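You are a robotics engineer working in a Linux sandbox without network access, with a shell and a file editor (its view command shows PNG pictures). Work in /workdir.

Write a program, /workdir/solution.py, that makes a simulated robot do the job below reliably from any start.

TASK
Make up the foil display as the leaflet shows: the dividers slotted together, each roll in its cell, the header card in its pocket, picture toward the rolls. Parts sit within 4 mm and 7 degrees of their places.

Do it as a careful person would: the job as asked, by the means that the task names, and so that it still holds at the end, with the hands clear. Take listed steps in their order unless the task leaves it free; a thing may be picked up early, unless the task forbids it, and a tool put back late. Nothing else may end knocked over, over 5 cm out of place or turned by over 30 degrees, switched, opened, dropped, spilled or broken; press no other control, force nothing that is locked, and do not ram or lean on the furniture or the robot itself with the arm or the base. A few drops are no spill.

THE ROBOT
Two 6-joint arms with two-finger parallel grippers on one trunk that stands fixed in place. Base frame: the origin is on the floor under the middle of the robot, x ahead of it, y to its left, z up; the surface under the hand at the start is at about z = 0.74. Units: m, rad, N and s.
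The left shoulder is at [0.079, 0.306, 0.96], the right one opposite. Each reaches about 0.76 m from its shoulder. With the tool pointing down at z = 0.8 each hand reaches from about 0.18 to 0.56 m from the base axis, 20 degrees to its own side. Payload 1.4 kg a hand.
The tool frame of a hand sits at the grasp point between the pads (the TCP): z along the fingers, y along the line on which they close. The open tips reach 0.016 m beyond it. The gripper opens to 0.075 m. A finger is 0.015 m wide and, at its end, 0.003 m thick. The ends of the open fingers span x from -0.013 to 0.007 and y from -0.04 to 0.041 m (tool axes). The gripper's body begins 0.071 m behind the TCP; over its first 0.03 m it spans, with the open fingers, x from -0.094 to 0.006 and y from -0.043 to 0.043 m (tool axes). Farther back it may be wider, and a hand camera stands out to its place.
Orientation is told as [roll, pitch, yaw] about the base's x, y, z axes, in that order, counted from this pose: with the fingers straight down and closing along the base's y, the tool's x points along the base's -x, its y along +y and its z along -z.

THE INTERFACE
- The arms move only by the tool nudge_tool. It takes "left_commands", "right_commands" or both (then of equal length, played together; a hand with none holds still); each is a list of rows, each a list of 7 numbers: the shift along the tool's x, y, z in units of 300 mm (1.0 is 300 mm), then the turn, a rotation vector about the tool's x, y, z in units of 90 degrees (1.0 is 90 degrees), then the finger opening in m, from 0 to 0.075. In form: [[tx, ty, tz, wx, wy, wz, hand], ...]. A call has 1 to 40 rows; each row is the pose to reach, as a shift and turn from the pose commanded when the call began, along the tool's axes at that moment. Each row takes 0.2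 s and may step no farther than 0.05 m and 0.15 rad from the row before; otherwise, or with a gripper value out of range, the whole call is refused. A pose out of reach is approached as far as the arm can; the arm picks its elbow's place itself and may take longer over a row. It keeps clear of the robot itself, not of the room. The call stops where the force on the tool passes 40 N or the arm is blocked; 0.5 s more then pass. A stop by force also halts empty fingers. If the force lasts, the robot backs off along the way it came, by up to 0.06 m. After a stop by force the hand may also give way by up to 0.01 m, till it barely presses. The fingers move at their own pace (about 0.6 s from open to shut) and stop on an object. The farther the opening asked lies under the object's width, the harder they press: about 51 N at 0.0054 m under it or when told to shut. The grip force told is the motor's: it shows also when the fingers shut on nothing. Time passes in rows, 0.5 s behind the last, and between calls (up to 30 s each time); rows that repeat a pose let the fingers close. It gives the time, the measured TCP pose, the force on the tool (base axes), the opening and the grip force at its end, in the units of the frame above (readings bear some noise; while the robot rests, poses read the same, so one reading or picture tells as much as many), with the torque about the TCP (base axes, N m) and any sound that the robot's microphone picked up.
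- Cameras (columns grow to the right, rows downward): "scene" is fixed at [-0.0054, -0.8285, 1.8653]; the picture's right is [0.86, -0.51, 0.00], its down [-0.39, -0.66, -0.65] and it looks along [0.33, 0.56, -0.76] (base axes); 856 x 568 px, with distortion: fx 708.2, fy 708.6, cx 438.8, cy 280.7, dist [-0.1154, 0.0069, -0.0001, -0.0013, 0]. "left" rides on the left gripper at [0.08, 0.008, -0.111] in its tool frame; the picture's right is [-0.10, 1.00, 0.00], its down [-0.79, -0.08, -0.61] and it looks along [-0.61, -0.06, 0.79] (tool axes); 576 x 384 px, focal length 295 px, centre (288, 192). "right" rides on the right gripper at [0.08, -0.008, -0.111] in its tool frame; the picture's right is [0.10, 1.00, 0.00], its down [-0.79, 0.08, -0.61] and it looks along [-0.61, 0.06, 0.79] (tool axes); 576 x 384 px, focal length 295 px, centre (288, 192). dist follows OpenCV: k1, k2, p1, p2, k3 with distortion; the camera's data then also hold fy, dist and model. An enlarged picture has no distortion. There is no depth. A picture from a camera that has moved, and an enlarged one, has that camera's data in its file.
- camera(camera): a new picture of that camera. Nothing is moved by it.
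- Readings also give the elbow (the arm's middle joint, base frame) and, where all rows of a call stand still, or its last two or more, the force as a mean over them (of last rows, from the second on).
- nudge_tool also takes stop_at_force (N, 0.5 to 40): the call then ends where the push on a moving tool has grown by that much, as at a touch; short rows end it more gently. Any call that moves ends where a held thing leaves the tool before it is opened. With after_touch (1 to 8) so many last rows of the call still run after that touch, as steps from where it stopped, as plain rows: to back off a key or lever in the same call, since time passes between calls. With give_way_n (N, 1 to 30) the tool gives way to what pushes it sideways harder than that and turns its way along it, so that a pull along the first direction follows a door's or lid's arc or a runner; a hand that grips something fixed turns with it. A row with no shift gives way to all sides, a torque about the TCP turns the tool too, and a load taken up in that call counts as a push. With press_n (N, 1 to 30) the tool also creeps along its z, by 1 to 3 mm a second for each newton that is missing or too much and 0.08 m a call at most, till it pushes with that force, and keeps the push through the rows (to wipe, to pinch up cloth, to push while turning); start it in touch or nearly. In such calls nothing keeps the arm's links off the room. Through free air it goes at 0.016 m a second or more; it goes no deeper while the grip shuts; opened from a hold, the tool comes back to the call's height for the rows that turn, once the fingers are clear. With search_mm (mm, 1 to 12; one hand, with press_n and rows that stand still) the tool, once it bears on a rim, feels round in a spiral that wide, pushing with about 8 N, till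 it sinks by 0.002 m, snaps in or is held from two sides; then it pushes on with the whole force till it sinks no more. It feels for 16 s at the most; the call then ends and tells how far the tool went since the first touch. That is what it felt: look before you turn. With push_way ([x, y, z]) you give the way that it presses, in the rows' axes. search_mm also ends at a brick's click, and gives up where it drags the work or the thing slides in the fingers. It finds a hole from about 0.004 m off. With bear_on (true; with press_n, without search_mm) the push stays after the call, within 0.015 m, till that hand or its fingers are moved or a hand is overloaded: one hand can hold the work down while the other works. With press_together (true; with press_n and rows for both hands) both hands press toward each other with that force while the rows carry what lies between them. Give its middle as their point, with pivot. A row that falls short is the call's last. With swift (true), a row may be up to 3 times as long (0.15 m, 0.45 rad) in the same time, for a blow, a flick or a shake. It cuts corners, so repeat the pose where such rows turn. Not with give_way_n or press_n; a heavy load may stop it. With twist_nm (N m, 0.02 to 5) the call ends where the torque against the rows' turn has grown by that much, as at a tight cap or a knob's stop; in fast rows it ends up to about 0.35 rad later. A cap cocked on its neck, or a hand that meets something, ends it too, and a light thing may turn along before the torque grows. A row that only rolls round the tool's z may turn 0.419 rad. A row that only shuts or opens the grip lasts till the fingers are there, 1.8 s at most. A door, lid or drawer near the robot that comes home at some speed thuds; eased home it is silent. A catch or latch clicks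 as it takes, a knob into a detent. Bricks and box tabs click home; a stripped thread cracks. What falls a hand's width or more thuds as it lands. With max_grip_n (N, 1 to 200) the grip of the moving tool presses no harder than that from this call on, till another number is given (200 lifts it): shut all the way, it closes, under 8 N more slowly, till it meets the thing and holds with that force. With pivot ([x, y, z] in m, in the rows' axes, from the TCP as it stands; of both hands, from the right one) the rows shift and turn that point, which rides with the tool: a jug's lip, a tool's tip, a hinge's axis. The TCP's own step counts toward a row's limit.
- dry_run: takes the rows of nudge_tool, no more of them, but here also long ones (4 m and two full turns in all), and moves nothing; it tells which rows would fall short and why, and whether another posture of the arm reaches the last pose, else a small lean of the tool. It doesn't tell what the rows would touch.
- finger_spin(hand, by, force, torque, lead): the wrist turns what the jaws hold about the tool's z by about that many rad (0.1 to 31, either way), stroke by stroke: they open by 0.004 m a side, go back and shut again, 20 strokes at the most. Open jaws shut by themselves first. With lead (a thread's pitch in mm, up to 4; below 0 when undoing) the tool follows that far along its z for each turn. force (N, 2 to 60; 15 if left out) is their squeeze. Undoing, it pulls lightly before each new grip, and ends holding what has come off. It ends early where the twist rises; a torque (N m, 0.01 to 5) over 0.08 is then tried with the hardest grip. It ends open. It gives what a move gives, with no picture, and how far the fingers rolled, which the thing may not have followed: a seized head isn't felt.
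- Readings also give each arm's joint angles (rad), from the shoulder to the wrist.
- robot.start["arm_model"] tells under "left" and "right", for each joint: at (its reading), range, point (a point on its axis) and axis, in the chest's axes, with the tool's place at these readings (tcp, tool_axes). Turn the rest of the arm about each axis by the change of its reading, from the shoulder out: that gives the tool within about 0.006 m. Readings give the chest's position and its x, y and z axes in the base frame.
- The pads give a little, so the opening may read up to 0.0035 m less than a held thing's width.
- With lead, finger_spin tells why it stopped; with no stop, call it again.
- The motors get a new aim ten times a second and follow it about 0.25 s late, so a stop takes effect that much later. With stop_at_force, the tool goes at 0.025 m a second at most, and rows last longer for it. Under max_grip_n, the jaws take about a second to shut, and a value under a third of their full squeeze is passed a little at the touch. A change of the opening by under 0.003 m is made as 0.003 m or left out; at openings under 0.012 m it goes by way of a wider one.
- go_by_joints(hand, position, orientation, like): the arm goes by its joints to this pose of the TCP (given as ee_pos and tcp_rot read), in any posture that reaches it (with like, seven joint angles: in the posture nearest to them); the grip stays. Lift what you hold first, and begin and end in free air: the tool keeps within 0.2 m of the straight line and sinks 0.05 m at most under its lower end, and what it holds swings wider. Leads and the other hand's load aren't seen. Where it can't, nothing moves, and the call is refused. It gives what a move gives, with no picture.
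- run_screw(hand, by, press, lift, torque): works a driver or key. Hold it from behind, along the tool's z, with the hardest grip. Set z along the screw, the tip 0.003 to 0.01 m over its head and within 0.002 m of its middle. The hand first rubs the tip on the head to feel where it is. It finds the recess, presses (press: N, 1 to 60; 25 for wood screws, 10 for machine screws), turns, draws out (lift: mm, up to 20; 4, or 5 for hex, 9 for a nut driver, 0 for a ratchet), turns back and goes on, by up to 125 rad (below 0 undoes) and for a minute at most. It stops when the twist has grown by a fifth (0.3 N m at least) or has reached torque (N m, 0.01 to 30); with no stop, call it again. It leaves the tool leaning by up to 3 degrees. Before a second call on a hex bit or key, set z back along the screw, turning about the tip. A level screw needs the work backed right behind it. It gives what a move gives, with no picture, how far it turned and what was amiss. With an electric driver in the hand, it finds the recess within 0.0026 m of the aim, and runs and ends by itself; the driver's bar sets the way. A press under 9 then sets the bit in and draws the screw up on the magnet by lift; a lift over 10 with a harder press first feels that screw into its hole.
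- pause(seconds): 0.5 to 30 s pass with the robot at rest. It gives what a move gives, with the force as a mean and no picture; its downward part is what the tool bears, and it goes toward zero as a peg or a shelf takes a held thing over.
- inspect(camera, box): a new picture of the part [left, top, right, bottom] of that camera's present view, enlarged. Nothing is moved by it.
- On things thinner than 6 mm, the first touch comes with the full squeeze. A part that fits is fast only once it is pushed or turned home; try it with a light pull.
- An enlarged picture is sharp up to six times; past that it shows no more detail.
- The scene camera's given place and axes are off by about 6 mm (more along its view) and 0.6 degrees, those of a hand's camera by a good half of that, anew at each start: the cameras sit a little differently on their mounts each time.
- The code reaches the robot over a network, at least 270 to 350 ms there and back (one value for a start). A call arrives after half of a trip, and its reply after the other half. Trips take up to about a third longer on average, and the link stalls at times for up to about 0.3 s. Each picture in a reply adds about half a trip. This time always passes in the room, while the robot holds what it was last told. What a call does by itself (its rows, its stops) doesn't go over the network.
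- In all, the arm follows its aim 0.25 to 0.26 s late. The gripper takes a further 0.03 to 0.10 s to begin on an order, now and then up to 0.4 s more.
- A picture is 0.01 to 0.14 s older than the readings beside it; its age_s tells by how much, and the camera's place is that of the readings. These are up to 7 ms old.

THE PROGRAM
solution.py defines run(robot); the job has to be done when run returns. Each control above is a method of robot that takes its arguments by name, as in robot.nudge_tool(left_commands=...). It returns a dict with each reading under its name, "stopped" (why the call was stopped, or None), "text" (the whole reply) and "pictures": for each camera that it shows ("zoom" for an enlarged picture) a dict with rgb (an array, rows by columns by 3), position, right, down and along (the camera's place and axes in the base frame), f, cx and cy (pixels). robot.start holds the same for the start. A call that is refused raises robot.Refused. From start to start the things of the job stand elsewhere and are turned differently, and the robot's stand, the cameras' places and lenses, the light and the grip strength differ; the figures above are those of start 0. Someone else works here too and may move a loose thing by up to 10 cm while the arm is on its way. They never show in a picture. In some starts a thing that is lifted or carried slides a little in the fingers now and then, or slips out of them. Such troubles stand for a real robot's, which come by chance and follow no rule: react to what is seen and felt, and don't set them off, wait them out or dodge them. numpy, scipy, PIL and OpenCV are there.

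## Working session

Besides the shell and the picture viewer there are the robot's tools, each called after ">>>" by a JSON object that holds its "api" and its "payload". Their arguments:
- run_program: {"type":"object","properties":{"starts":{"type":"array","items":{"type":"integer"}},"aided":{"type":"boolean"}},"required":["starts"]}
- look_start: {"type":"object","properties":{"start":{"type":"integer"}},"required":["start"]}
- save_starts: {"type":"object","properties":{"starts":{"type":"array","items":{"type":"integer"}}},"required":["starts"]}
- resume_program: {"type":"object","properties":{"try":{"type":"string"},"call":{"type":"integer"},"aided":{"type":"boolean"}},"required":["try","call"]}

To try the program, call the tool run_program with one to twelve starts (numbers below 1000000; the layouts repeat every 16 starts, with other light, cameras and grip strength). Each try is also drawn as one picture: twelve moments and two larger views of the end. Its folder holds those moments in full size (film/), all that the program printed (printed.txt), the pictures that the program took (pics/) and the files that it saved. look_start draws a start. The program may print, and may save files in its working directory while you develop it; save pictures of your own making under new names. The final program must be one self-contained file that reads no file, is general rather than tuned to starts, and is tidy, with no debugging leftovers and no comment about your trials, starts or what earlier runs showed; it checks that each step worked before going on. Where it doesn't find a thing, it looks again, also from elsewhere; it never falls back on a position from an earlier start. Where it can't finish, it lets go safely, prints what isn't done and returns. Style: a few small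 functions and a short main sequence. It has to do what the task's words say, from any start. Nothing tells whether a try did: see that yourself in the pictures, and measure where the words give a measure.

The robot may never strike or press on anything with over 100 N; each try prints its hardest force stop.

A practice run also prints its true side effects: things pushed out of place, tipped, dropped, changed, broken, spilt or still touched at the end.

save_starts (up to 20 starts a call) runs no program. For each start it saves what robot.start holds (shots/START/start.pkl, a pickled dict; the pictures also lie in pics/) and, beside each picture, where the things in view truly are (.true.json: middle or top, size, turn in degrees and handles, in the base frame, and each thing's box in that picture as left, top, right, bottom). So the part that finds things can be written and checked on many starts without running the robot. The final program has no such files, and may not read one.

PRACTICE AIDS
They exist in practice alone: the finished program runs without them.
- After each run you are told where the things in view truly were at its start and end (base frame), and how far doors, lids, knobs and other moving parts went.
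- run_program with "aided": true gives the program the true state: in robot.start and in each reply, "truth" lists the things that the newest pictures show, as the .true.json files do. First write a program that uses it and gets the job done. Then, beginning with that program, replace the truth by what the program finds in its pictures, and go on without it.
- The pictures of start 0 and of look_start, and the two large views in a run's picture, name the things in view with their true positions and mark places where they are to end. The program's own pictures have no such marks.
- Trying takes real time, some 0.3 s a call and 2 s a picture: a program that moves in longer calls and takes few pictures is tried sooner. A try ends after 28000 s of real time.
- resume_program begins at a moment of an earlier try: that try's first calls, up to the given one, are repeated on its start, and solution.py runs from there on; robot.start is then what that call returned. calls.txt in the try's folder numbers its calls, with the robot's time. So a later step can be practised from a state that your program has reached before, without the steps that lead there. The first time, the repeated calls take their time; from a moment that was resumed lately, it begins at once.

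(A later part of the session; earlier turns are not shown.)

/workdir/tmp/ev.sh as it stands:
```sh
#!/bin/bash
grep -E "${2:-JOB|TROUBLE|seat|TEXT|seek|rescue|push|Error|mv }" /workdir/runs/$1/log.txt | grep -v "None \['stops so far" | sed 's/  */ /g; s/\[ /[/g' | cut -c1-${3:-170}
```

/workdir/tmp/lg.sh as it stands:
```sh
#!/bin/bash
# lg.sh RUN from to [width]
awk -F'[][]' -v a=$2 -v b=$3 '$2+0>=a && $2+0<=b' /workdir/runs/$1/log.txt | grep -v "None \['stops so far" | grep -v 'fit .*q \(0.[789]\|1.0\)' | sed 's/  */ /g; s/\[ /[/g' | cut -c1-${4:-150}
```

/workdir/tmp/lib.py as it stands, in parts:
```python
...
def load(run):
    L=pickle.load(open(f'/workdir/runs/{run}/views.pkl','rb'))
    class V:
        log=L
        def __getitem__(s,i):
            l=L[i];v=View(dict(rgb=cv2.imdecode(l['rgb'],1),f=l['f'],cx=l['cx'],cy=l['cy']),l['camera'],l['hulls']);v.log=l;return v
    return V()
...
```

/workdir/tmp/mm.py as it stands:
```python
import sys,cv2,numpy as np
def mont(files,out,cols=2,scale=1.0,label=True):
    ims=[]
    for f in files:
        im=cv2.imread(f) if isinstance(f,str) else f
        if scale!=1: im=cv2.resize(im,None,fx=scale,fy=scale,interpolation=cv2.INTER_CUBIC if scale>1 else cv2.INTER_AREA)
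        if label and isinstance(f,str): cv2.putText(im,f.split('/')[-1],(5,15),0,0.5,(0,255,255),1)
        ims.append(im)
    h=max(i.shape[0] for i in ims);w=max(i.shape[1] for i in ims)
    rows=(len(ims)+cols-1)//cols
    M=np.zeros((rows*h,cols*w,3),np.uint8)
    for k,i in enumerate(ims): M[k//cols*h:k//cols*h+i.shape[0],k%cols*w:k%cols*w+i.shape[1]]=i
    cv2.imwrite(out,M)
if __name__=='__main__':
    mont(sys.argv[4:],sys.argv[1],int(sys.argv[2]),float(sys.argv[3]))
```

```bash
cd /workdir && tmp/ev.sh 038_start28 "JOB|TROUBLE|STUCK|grasped" 140 | head -60; tmp/ev.sh 038_start25 "JOB|TROUBLE|STUCK|TEXT" 200 | head -50
```

```text
[46] JOB divider 1
[52] grasped divider 1 w 2.1 [-2.3 0.2 1.1 0.2 -0.3 0.4]
[65] grasped divider 1 w 2.1 [0.2 0.2 0.9 -0.1 -0.1 0.3]
[78] grasped divider 1 w 2.1 [-0.8 0.2 0.7 0.1 -0.1 0.2]
[91] grasped divider 1 w 2.1 [-1.1 -0.5 -0. 0.4 -0.2 0.1]
[104] grasped divider 1 w 1.8 [-0.5 0.9 0.7 -0. -0.1 0.3]
[111] TROUBLE the box and the rest cannot be brought within reach
[128] grasped divider 1 w 2.1 [-0.3 1. 0.9 -0. -0.2 0.3]
[141] grasped divider 1 w 1.8 [-0.8 0.7 0.7 0.2 -0.1 0.3]
[154] grasped divider 1 w 2.1 [-0.5 0.3 0.8 -0.1 -0.1 0.2]
[167] grasped divider 1 w 1.8 [-0.6 0.6 0.3 -0.4 -0.3 0.1]
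[177] TROUBLE the box is not where it was
[194] grasped divider 1 w 2.1 [-1.2 1. 0.7 -0.1 -0.2 -0.1]
[207] grasped box w 3.8 [-0.1 0.4 0.2 -0.2 -0. 0. ]
[220] grasped divider 1 w 1.8 [-0.4 1.5 -0.1 -0.2 -0. 0.2]
[246] JOB divider 2
[252] grasped divider 2 w 2.1 [0.4 0. 0.3 -0.3 -0.2 0.4]
[275] JOB divider 3
[281] grasped divider 3 w 2.1 [-0.1 1.4 0.5 -0. -0.1 -0. ]
[307] JOB divider 4
[314] grasped divider 4 w 2.1 [0.8 0.6 0.3 -2.4 -0. 0.7]
[337] JOB gold roll
[343] grasped gold roll w 35.3 [-1.6 -1.4 0.5 0.3 -0.5 0.3]
[363] JOB silver roll
[369] grasped silver roll w 35.3 [-0.5 0.2 0.2 0.3 0. 0.1]
[407] JOB orange roll
[413] grasped orange roll w 36.0 [-0.5 -0.5 1.2 0.1 -0.2 0.3]
[432] STUCK [4.3 2.3 9. ]
[464] JOB red roll
[470] grasped red roll w 36.0 [-0.4 -0.6 0.1 0.2 -0. 0.1]
[508] JOB pink roll
[514] grasped pink roll w 35.0 [1. -0.1 0.3 0.5 0.3 0.2]
[538] TROUBLE the box is not where it was
[539] TROUBLE something slipped from the right hand
[597] TROUBLE the pink roll is not to be seen
[657] TROUBLE the pink roll is not to be seen
[717] TROUBLE the pink roll is not to be seen
[773] TROUBLE the pink roll is not to be seen
[52] JOB divider 1
[109] JOB divider 2
[110] TEXT None ['left hand out of reach, approached as far as the arm can: row 1 (row 1: the arm would meet the other arm; short by 0.007 m and 0.0 rad)']
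[111] TEXT None ['left hand out of reach, approached as far as the arm can: row 1 (row 1: the arm would meet the other arm; short by 0.009 m and 0.105 rad)']
[112] TEXT None ['left hand out of reach, approached as far as the arm can: row 1 (row 1: the arm would meet the other arm; short by 0.009 m and 0.105 rad)']
[112] TROUBLE the left hand is held up
[114] TEXT None ['left hand out of reach, approached as far as the arm can: row 1 (row 1: the arm would meet the other arm; short by 0.007 m and 0.0 rad)']
[115] TEXT None ['left hand out of reach, approached as far as the arm can: row 1 (row 1: the arm would meet the other arm; short by 0.027 m and 0.0 rad)']
[116] TEXT None ['left hand out of reach, approached as far as the arm can: row 1 (row 1: the arm would meet the other arm; short by 0.021 m and 0.105 rad)']
[117] TEXT None ['left hand out of reach, approached as far as the arm can: row 1 (row 1: the arm would meet the other arm; short by 0.02 m and 0.105 rad)']
[117] TROUBLE the left hand is held up
[119] TEXT None ['left hand out of reach, approached as far as the arm can: row 1 (row 1: the arm would meet the other arm; short by 0.007 m and 0.0 rad)']
[120] TEXT None ['left hand out of reach, approached as far as the arm can: row 1 (row 1: the arm would meet the other arm; short by 0.027 m and 0.0 rad)']
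[121] TEXT None ['left hand out of reach, approached as far as the arm can: row 1 (row 1: the arm would meet the other arm; short by 0.021 m and 0.105 rad)']
[122] TEXT None ['left hand out of reach, approached as far as the arm can: row 1 (row 1: the arm would meet the other arm; short by 0.02 m and 0.105 rad)']
[122] TROUBLE the left hand is held up
[124] TEXT None ['left hand out of reach, approached as far as the arm can: row 1 (row 1: the arm would meet the other arm; short by 0.007 m and 0.0 rad)']
[125] TEXT None ['left hand out of reach, approached as far as the arm can: row 1 (row 1: the arm would meet the other arm; short by 0.028 m and 0.0 rad)']
[126] TEXT None ['left hand out of reach, approached as far as the arm can: row 1 (row 1: the arm would meet the other arm; short by 0.02 m and 0.105 rad)']
[127] TEXT None ['left hand out of reach, approached as far as the arm can: row 1 (row 1: the arm would meet the other arm; short by 0.02 m and 0.105 rad)']
[127] TROUBLE the left hand is held up
[129] TEXT None ['left hand out of reach, approached as far as the arm can: row 1 (row 1: the arm would meet the other arm; short by 0.007 m and 0.0 rad)']
[130] TEXT None ['left hand out of reach, approached as far as the arm can: row 1 (row 1: the arm would meet the other arm; short by 0.026 m and 0.0 rad)']
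[131] TEXT None ['left hand out of reach, approached as far as the arm can: row 1 (row 1: the arm would meet the other arm; short by 0.019 m and 0.105 rad)']
[132] TEXT None ['left hand out of reach, approached as far as the arm can: row 1 (row 1: the arm would meet the other arm; short by 0.021 m and 0.105 rad)']
[132] TROUBLE the left hand is held up
[134] TEXT None ['left hand out of reach, approached as far as the arm can: row 1 (row 1: the arm would meet the other arm; short by 0.007 m and 0.0 rad)']
[135] TEXT None ['left hand out of reach, approached as far as the arm can: row 1 (row 1: the arm would meet the other arm; short by 0.026 m and 0.0 rad)']
[136] TEXT None ['left hand out of reach, approached as far as the arm can: row 1 (row 1: the arm would meet the other arm; short by 0.019 m and 0.105 rad)']
[137] TEXT None ['left hand out of reach, approached as far as the arm can: row 1 (row 1: the arm would meet the other arm; short by 0.02 m and 0.105 rad)']
[137] TROUBLE the left hand is held up
[138] TEXT None ['right hand out of reach, approached as far as the arm can: row 1 (row 1: the arm would meet the other arm; short by 0.027 m and 0.017 rad)']
[147] TEXT None ['the left wrist leant on something, up to 5 N']
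```

```bash
cd /workdir && cat tmp/tb.py; for r in 035_start16 036_start17 036_start16 038_start28 035_start17; do echo == $r; python3 tmp/tb.py $r box tray carton display 2>&1 | head -8; tmp/ev.sh $r "JOB|TROUBLE|grasped box" 100 | head -8; done
```

```text
from lib import *
L=pickle.load(open(f'/workdir/runs/{sys.argv[1]}/views.pkl','rb'));old={}
for l in L:
    for t in l['truth']:
        if any(k in t['name'] for k in sys.argv[2:]):
            p=np.array(t['centre'])*1e3;k=t['name']
            if k not in old or norm(p-old[k])>8: print(l['call'],k,p.round(),t['yaw'],t['tilt']);old[k]=p
== 035_start16
3 display box [467. -68. 762.] -76.0 0
60 display box [551. -49. 762.] -77.0 0
84 display box [474.  28. 762.] -56.0 0
646 display box [481.  24. 762.] -56.0 0
790 display box [507. -27. 762.] -68.0 0
[44] JOB divider 1
[60] TROUBLE the box is not where it was
[77] grasped box w 3.6 [-3.8 -0.7 -1.1 0.1 -0.4 -0.2]
[108] JOB divider 2
[141] JOB divider 3
[181] JOB divider 4
[205] JOB gold roll
[241] JOB silver roll
== 036_start17
3 display box [526. -31. 762.] -114.0 0
73 display box [563.  51. 762.] -114.0 0
97 display box [468.  50. 762.] -69.0 0
749 display box [480.  30. 762.] -75.0 0
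758 display box [551.  43. 762.] -91.0 0
[44] JOB divider 1
[73] TROUBLE the box is not where it was
[90] grasped box w 3.7 [0.3 0.4 2.7 -0. 0.2 0.2]
[138] JOB divider 2
[182] JOB divider 3
[226] JOB divider 4
[265] JOB gold roll
[300] JOB silver roll
== 036_start16
3 display box [467. -68. 762.] -76.0 0
70 display box [427. -30. 762.] -66.0 0
718 display box [435. -29. 762.] -67.0 0
907 display box [441. -35. 762.] -70.0 0
1153 display box [416. -17. 762.] -64.0 0
1276 display box [440. -71. 762.] -73.0 0
[44] JOB divider 1
[63] grasped box w 3.6 [2.1 -0.4 2.1 0.1 -0.1 0.1]
[111] JOB divider 2
[140] JOB divider 3
[194] JOB divider 4
[224] JOB gold roll
[253] JOB silver roll
[289] JOB orange roll
== 038_start28
3 display box [474.   5. 762.] -90.0 0
177 display box [516.  77. 762.] -91.0 0
214 display box [459.  85. 762.] -65.0 0
520 display box [455.  93. 762.] -66.0 0
795 display box [470.  62. 762.] -78.0 0
804 display box [514.  77. 762.] -90.0 0
[46] JOB divider 1
[111] TROUBLE the box and the rest cannot be brought within reach
[177] TROUBLE the box is not where it was
[207] grasped box w 3.8 [-0.1 0.4 0.2 -0.2 -0. 0. ]
[246] JOB divider 2
[275] JOB divider 3
[307] JOB divider 4
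[337] JOB gold roll
== 035_start17
3 display box [526. -31. 762.] -114.0 0
65 display box [438.  10. 762.] -74.0 0
187 display box [445.  14. 762.] -74.0 0
194 display box [438.  17. 786.] -75.0 10
200 display box [418.  36. 762.] -74.0 0
248 display box [409.  36. 762.] -74.0 0
281 display box [399.  35. 762.] -72.0 0
315 display box [391.  33. 762.] -71.0 0
[52] JOB divider 1
[58] grasped box w 3.7 [1.4 0.3 -0.5 -0.2 -0.4 0.3]
[95] JOB divider 2
[125] JOB divider 3
[152] JOB divider 4
[194] TROUBLE the box is not where it was
[309] TROUBLE the divider 4 does not go in
[436] TROUBLE the divider 4 does not go in
```

```bash
cd /workdir && for r in runs/03[5-8]*; do echo "$(basename $r): $(grep -E 'TROUBLE' $r/log.txt | sed 's/TROUBLE //' | head -4 | tr '\n' ';' | cut -c1-220)"; done; tmp/lg.sh 038_start28 46 80 200
```

```text
035_start16: [60] the box is not where it was;[495] the fingers do not get round the header card;[615] the box is not where it was;[712] the header card does not go in;
035_start17: [194] the box is not where it was;[309] the divider 4 does not go in;[436] the divider 4 does not go in;[569] the divider 4 does not go in;
035_start18: [151] the fingers do not get round the divider 4;
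035_start19: [461] the rest is not where it was;[475] the rest is not where it was;[489] the rest is not where it was;[503] the rest is not where it was;
036_start16: [437] the green roll is not where it was;[658] the header card does not go in;[753] the header card does not go in;[832] the header card does not go in;
036_start17: [73] the box is not where it was;
036_start19: [642] the header card does not go in;[729] the header card does not go in;[820] the header card does not go in;[911] the header card does not go in;
036_start20: 
037_start19: 
037_start21: [474] something slipped from the right hand;[527] the blue roll is not to be seen;[577] the blue roll is not to be seen;[627] the blue roll is not to be seen;
037_start23: 
037_start24: [440] something slipped from the right hand;[470] the black roll is not where it was;[653] the header card does not go in;[752] the header card does not go in;
037_start25: [279] the orange roll is not where it was;[410] something slipped from the right hand;[460] the purple roll is not to be seen;[510] the purple roll is not to be seen;
037_start26: [217] the divider 3 does not go in;
038_start21: [472] something slipped from the right hand;[556] something slipped from the right hand;[606] the right hand is held up;
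038_start24: 
038_start25: [112] the left hand is held up;[117] the left hand is held up;[122] the left hand is held up;[127] the left hand is held up;
038_start27: [379] the box is not where it was;[393] the box is not where it was;[484] the purple roll does not go in;
038_start28: [111] the box and the rest cannot be brought within reach;[177] the box is not where it was;[538] the box is not where it was;[539] something slipped from the right hand;
038_start30: [295] the orange roll is not where it was;[325] the orange roll is not where it was;[358] the orange roll lies out of reach;[388] the orange roll is not where it was;
[46] JOB divider 1
[52] grasped divider 1 w 2.1 [-2.3 0.2 1.1 0.2 -0.3 0.4]
[54] mv l 2 to [344.4 277. 777.6] miss [13.2 1.2 0.4] dj [0.3 -0. 0. -2.9 0.6 -1.2] span 270 F [2.5 1.5 -1.2] w 2.1 j [0.8 20.2 130.9 28.1 71.9 -71.3]
[65] grasped divider 1 w 2.1 [0.2 0.2 0.9 -0.1 -0.1 0.3]
[75] fit rest [25] q 0.68 moved [0.4 -7.8 -4.7 -0.1 0.1 -0.7] 1.8s
[78] grasped divider 1 w 2.1 [-0.8 0.2 0.7 0.1 -0.1 0.2]
[80] mv l 2 to [343.2 284.2 775. ] miss [12.1 -1.8 0.4] dj [0.2 0. -0. -2.7 -0. -0.4] span 268 F [2.6 -1. -2.4] w 2.1 j [-1.1 20.5 131.3 28.1 71. -74.8]
```

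```bash
cd /workdir && for r in runs/03[678]*; do grep -E 'TEXT' $r/log.txt | grep -v "other arm" | sed 's/approached as far as the arm can//; s/(1 is at the shoulder)//' | sed "s/^/$(basename $r) /" | cut -c1-170 | head -5; done | head -50; tmp/lg.sh 038_start21 590 625 220 | head -30
```

```text
036_start16 [1041] TEXT None ['right hand out of reach, : row 3 (row 3: joint 4 at its end ; short by 0.004 m and 0.0 rad)']
036_start16 [1145] TEXT None ["left hand out of reach, : row 14 (row 14: the arm can't take that pose from this posture; short by 0.01 m and 0.052 rad)"]
036_start19 [645] TEXT None ['right hand out of reach, : row 3 (row 3: joint 4 at its end ; short by 0.007 m and 0.0 rad)']
036_start19 [823] TEXT None ['right hand out of reach, : row 3 (row 3: joint 4 at its end ; short by 0.008 m and 0.0 rad)']
036_start19 [914] TEXT None ['right hand out of reach, : row 3 (row 3: joint 4 at its end ; short by 0.006 m and 0.0 rad)']
036_start19 [1013] TEXT None ['right hand out of reach, : row 5 (row 5: joint 4 at its end ; short by 0.009 m and 0.017 rad)']
036_start19 [1239] TEXT None ['right hand out of reach, : row 4 (row 4: joint 4 at its end ; short by 0.009 m and 0.0 rad)']
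037_start21 [474] TEXT stopped in row 9 (right hand): the held thing left the tool; the commanded pose is now the measured one ['stopped in row 9 (right hand): the held t
037_start21 [529] TEXT None ['right hand out of reach, : row 5 (row 5: joint 4 at its end ; short by 0.009 m and 0.0 rad)']
037_start24 [440] TEXT stopped in row 6 (right hand): the held thing left the tool; the commanded pose is now the measured one ['stopped in row 6 (right hand): the held t
037_start24 [984] TEXT None ['left hand out of reach, : row 20 (row 20: joint 4 at its end ; short by 0.003 m and 0.0 rad)']
037_start24 [1008] TEXT None ['left hand out of reach, : row 7 (row 7: joint 4 at its end ; short by 0.006 m and 0.0 rad)']
037_start24 [1013] TEXT None ['left hand out of reach, : row 11 (row 11: joint 4 at its end ; short by 0.003 m and 0.017 rad)']
037_start24 [1017] TEXT None ['left hand out of reach, : row 7 (row 7: joint 4 at its end ; short by 0.003 m and 0.017 rad)']
037_start25 [410] TEXT stopped in row 4 (right hand): the held thing left the tool; the commanded pose is now the measured one ['stopped in row 4 (right hand): the held t
037_start25 [465] TEXT None ['left hand out of reach, : row 2 (row 2: joint 4 at its end ; short by 0.005 m and 0.0 rad)']
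037_start25 [515] TEXT None ['left hand out of reach, : row 3 (row 3: joint 4 at its end ; short by 0.007 m and 0.0 rad)']
037_start25 [565] TEXT None ['left hand out of reach, : row 3 (row 3: joint 4 at its end ; short by 0.006 m and 0.0 rad)']
037_start25 [615] TEXT None ['left hand out of reach, : row 3 (row 3: joint 4 at its end ; short by 0.006 m and 0.0 rad)']
038_start21 [472] TEXT stopped in row 6 (right hand): the held thing left the tool; the commanded pose is now the measured one ['heard: thud', 'stopped in row 6 (right ha
038_start21 [556] TEXT stopped in row 9 (right hand): the held thing left the tool; the commanded pose is now the measured one ['heard: thud', 'stopped in row 9 (right ha
038_start25 [147] TEXT None ['the left wrist leant on something, up to 5 N']
038_start27 [392] TEXT None ['right hand out of reach, : row 26 (row 26: joint 4 at its end ; short by 0.003 m and 0.017 rad)']
038_start27 [413] TEXT None ['right hand out of reach, : row 10 (row 10: joint 4 at its end ; short by 0.003 m and 0.017 rad)']
038_start27 [416] TEXT None ['right hand out of reach, : row 4 (row 4: joint 4 at its end ; short by 0.004 m and 0.017 rad)']
038_start27 [419] TEXT None ['right hand out of reach, : row 4 (row 4: joint 4 at its end ; short by 0.003 m and 0.0 rad)']
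038_start27 [422] TEXT None ['right hand out of reach, : row 5 (row 5: joint 4 at its end ; short by 0.004 m and 0.0 rad)']
038_start28 [537] TEXT stopped in row 17 (right hand): the arm was blocked; the commanded pose is now the measured one ['stopped in row 17 (right hand): the arm was block
038_start28 [539] TEXT stopped in row 14 (right hand): the held thing left the tool; the commanded pose is now the measured one ['heard: thud, thud, thud', 'stopped in ro
[596] grasped green roll w 35.5 [-0.6 -0.2 1.4 -0. -0.6 -0.1]
[598] TEXT None ['left hand out of reach, approached as far as the arm can: row 19 (row 19: the arm would meet the other arm; short by 0.004 m and 0.087 rad)']
[598] mv l 30 to [370. -100. 822.7] miss [23.4 -13.6 71.6] dj [-6. 2.7 -31.3 17.2 -17.7 12.2] span 490 F [-1.7 2.6 0.2] w 35.4 j [68.2 68.3 50.6 67.1 131.3 -80.6]
[604] TEXT None ['right hand out of reach, approached as far as the arm can: row 1 (row 1: the arm would meet the other arm; short by 0.01 m and 0.017 rad)']
[604] mv r 15 to [371.4 -98.8 858. ] miss [-95.5 -204.9 125.3] dj [-34.1 -35.2 5.8 34.3 -1.6 -4. ] span 340 F [0. -0.6 1. ] w 53.6 j [34.4 18.5 110.9 28.9 90.7 1. ]
[605] TEXT None ['right hand out of reach, approached as far as the arm can: row 1 (row 1: the arm would meet the other arm; short by 0.016 m and 0.035 rad)']
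[605] mv r 13 to [371.4 -98.8 858. ] miss [-91.2 -194.7 119.7] dj [-31.4 -34.3 6.4 32.8 -1.3 -3. ] span 340 F [0.1 -1.3 1.1] w 53.6 j [34.4 18.5 110.9 28.9 90.7 1. ]
[606] TEXT None ['right hand out of reach, approached as far as the arm can: row 1 (row 1: the arm would meet the other arm; short by 0.028 m and 0.052 rad)']
[606] mv r 13 to [371.4 -98.8 858. ] miss [-90.2 -194.4 119.1] dj [-31.3 -34.1 6.4 32.6 -1.2 -2.8] span 340 F [0.3 -0.2 1. ] w 53.6 j [34.4 18.5 110.9 28.9 90.7 1. ]
[606] TROUBLE the right hand is held up
[614] search box 261 0.68 [472. 70.] 24
[614] fit box [261] q 0.51 moved [6.3 -6.8 -2.6 0. -0.4 2. ] 1.9s
[618] fit green roll [262, 263] q 0.09 moved [-0.2 -0. 4.2 0.1 -0.3 -0. ] 0.9s
[618] seat green roll 0.09 [-0.2 -0. 4.2 0.1 -0.3 -0. ]
```

```bash
cd /workdir && cat tmp/z.py tmp/sh.py tmp/p2.py tmp/lay2.py | head -90; tmp/lg.sh 038_start30 285 330 200 | head -30; grep -E "fit orange" runs/038_start30/log.txt | head -20 | cut -c1-150
```

```text
# z.py RUN cols size view[:fit] ... : crops round the fitted body, with (o) or without overlay
from lib import *
V=load(sys.argv[1]);ims=[];S=int(sys.argv[3])
for a in sys.argv[4:]:
    raw=a.endswith('r');i,k=(a.rstrip('r').split(':')+['-1'])[:2]
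    vs,g,guess,doubt,o,w,q=fitargs(V,int(i),int(k))
    for v in vs:
        px=v.pixels(apply(inv(v.camera)@w@g[0][1],g[0][0].corners));c=px.mean(0);h=max(np.ptp(px,axis=0).max()*.62,40);s=S/2/h
        im=draw(v,g,w,o,s) if not raw else cv2.resize(np.uint8(255*(v.rgb[:,:,::-1]/255)**.8),None,fx=s,fy=s,interpolation=cv2.INTER_CUBIC)
        im=cv2.getRectSubPix(im,(S,S),tuple(map(float,c*s)));cv2.putText(im,'%s %.2f'%(a,q),(4,16),0,.55,(0,255,255),1);ims.append(im)
mont(ims,'a.png',int(sys.argv[2]))
from lib import *
V=load(sys.argv[1]);ims=[]
for a in sys.argv[4:]:
    i,k=(a.split(':')+['-1'])[:2]
    if k=='r': ims.append(cv2.resize(cv2.imdecode(V.log[int(i)]['rgb'],1)[:,:,::-1],None,fx=float(sys.argv[3]),fy=float(sys.argv[3]),interpolation=cv2.INTER_AREA))
    else: ims+=show(V,int(i),int(k),float(sys.argv[3]))
print([im.shape[:2] for im in ims])
mont(ims,'a.png',int(sys.argv[2]))
from lay2 import *
out=[]
for i in range(16):
    b=truth_bench(i);J=list_jobs(b)
    r0=b.rest.pose;b0=b.box.pose
    r=plan_rest(b,J[-1]);b.rest.put(r)
    w=plan_box(b,[j for j in J if j.arm is b.left])
    out.append((r0,r,b0,w))
    print(i,'rest',r[:2,3].round(),'%.0f'%bearing(r[:,0]),'pull %.0f'%norm((r-r0)[:2,3]),'near end',apply(r,[-110,0,0])[:2].round(),'box',w[:2,3].round(),'%.0f'%bearing(w[:,0]),'back',step_between(w,b0)[[0,1,5]].round())
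pickle.dump(out,open('homes.pkl','wb'))
from lib import *
import kin
np.set_printoptions(precision=1,suppress=True,linewidth=170)
def truth_bench(i):
    s=pickle.load(open(f'/workdir/shots/{i}/start.pkl','rb'))
    class R: start=s
    b=Bench(R);T=kin.layout(i)
    b.box.put(true_pose([t for t in T if 'box' in t['name']][0]))
    D=np.array([t['centre'][:2] for t in T if 'divider' in t['name']])*1e3
    C=[t for t in T if 'card' in t['name']][0];ph=C['yaw']+90
    b.rest.put(pose(*D.mean(0),TABLE,ph)@pose(22.5))
    for r in b.rolls:
        t=[t for t in T if t['name'].startswith(r.name.split()[0]+' foil')]
        if t: r.put(pose(*np.array(t[0]['centre'][:2])*1e3,TABLE))
    return b
S=.5
def px(p): return np.int32(np.c_[(450-np.atleast_2d(p)[:,1])*S,(760-np.atleast_2d(p)[:,0])*S])
def top(b,i,extra=()):
    im=np.full((280,440,3),255,np.uint8)
    for x in(250,400,500,600):cv2.line(im,*map(tuple,px([[x,450],[x,-450]]).tolist()),(215,215,215))
    cv2.line(im,*map(tuple,px([[200,0],[760,0]]).tolist()),(215,215,215))
    for t,w,c in[(b.box,b.box.pose,(0,0,160)),(b.rest,b.rest.pose,(0,120,160))]+list(extra):
        cv2.polylines(im,[cv2.convexHull(px(apply(w,t.corners)))],True,c,1,cv2.LINE_AA)
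    for r in b.rolls:
        if r.place is not None: cv2.circle(im,tuple(px(r.pose[:2,3])[0].tolist()),9,PAINTS[r.name.split()[0]][0][::-1],-1)
    cv2.putText(im,str(i),(5,20),0,.7,(0,0,0),2);cv2.rectangle(im,(0,0),(439,279),(0,0,0))
    return im
if __name__=='__main__':
    mont([top(truth_bench(i),i) for i in range(16)],'a.png',4,.85)
[285] lead silver roll 30 [0.5 0.8 0.5 0.2 -0.3 -0.2] grip [10.2 -1.5 -5.9 0. -1.3 -0.2] F 1.2
[288] lead silver roll 21 [0.3 0.2 -0.1 0.2 -0.2 -0.3] grip [10.3 -1.5 -6. 0. -1.3 -0.2] F 0.3
[292] seat silver roll 0.83 [-0.6 -1. 0.2 0.6 -0.3 0. ]
[292] JOB orange roll
[295] fit orange roll [124] q 0.22 moved [1.3 1. 2.3 -0.1 -0. -0. ] 0.4s
[295] TROUBLE the orange roll is not where it was
[303] search box 125 0.81 [412. 110.] -8
[303] fit box [125] q 0.46 moved [4.2 1.9 -4.1 -0.2 0.6 -0.2] 2.2s
[307] fit orange roll [126, 127] q 0.23 moved [-0.1 0.2 -4.9 -0.6 -0.4 0. ] 0.7s
[307] seat orange roll 0.23 [-0.1 0.2 -4.9 -0.6 -0.4 0. ]
[325] fit orange roll [135] q 0.26 moved [-1.1 0.2 3. -0.2 -0.2 0. ] 0.3s
[325] TROUBLE the orange roll is not where it was
[295] fit orange roll [124] q 0.22 moved [ 1.3  1.   2.3 -0.1 -0.  -0. ] 0.4s
[307] fit orange roll [126, 127] q 0.23 moved [-0.1  0.2 -4.9 -0.6 -0.4  0. ] 0.7s
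[325] fit orange roll [135] q 0.26 moved [-1.1  0.2  3.  -0.2 -0.2  0. ] 0.3s
[337] fit orange roll [137, 138] q 0.25 moved [-0.1  0.2 -5.1 -0.5 -0.1  0. ] 0.7s
[358] fit orange roll [147, 148] q 0.61 moved [ 3.   0.1 -1.9  5.5 -0.5 -0.6] 0.4s
[358] fit orange roll [147, 148] q 0.63 moved [ 2.2 -0.9 -1.8  2.3 -0.8  0. ] 0.4s
[358] fit orange roll [147, 148] q 0.62 moved [-0.6  1.2 -2.5 -4.   0.8 -0.2] 0.4s
[358] fit orange roll [147, 148] q 0.63 moved [ 3.3 -0.7 -1.9  9.5 -2.8  0. ] 0.4s
[370] fit orange roll [150, 151] q 0.24 moved [-0.1  0.2 -4.9 -0.6 -0.3 -0. ] 0.7s
[388] fit orange roll [159] q 0.23 moved [-2.7 -0.  -0.3 -0.2 -0.2  0. ] 0.3s
[400] fit orange roll [161, 162] q 0.25 moved [-0.1  0.3 -4.6 -0.6 -0.4 -0. ] 0.7s
[421] fit orange roll [171, 172] q 0.84 moved [ 2.   0.5 -0.7  0.6  3.3  1.5] 0.1s
[421] fit orange roll [171, 172] q 0.86 moved [ 1.7  2.  -1.7  1.   5.5  2.1] 0.1s
[421] fit orange roll [171, 172] q 0.84 moved [ 1.7 -0.5 -1.6  2.   5.5  1.5] 0.1s
[421] fit orange roll [171, 172] q 0.86 moved [ 0.1  1.7 -0.9 -4.3  3.9  1.9] 0.1s
[424] fit orange roll [173] q 0.28 moved [-2.9 -6.5 -0.3 -0.3 -0.2 -0. ] 0.3s
[436] fit orange roll [175, 176] q 0.27 moved [-0.2  0.2 -5.7 -0.4 -0.1 -0. ] 0.6s
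[454] fit orange roll [184] q 0.22 moved [-2.6 -0.  -0.3 -0.1 -0.2 -0. ] 0.3s
```

```bash
cd /workdir/tmp && python3 sh.py 038_start30 2 0.9 124 123:r 159 171:r && python3 - <<'E'
from lib import *
V=load('038_start30')
for i in (124,135,159):
    f=V.log[i]['fits'][0];print(f['guess'][:3,3],[ (t['name'][:6],np.round(np.array(t['centre'])*1e3)) for t in V.log[i]['truth'] if 'orange' in t['name'] or 'pink' in t['name']],V.log[i]['camera'][:3,3])
E
```

```text
[(346, 518), (346, 518), (346, 518), (346, 518)]
[720. -84. 740.] [('orange', array([ 705., -119.,  772.])), ('pink f', array([ 645., -141.,  772.]))] [ 578.14 -135.03  842.99]
[722. -84. 740.] [('orange', array([ 705., -119.,  772.])), ('pink f', array([ 645., -141.,  772.]))] [ 591.22 -158.01  843.2 ]
[720. -84. 740.] [('orange', array([ 705., -119.,  772.])), ('pink f', array([ 645., -141.,  772.]))] [ 589.93 -158.67  842.76]
```

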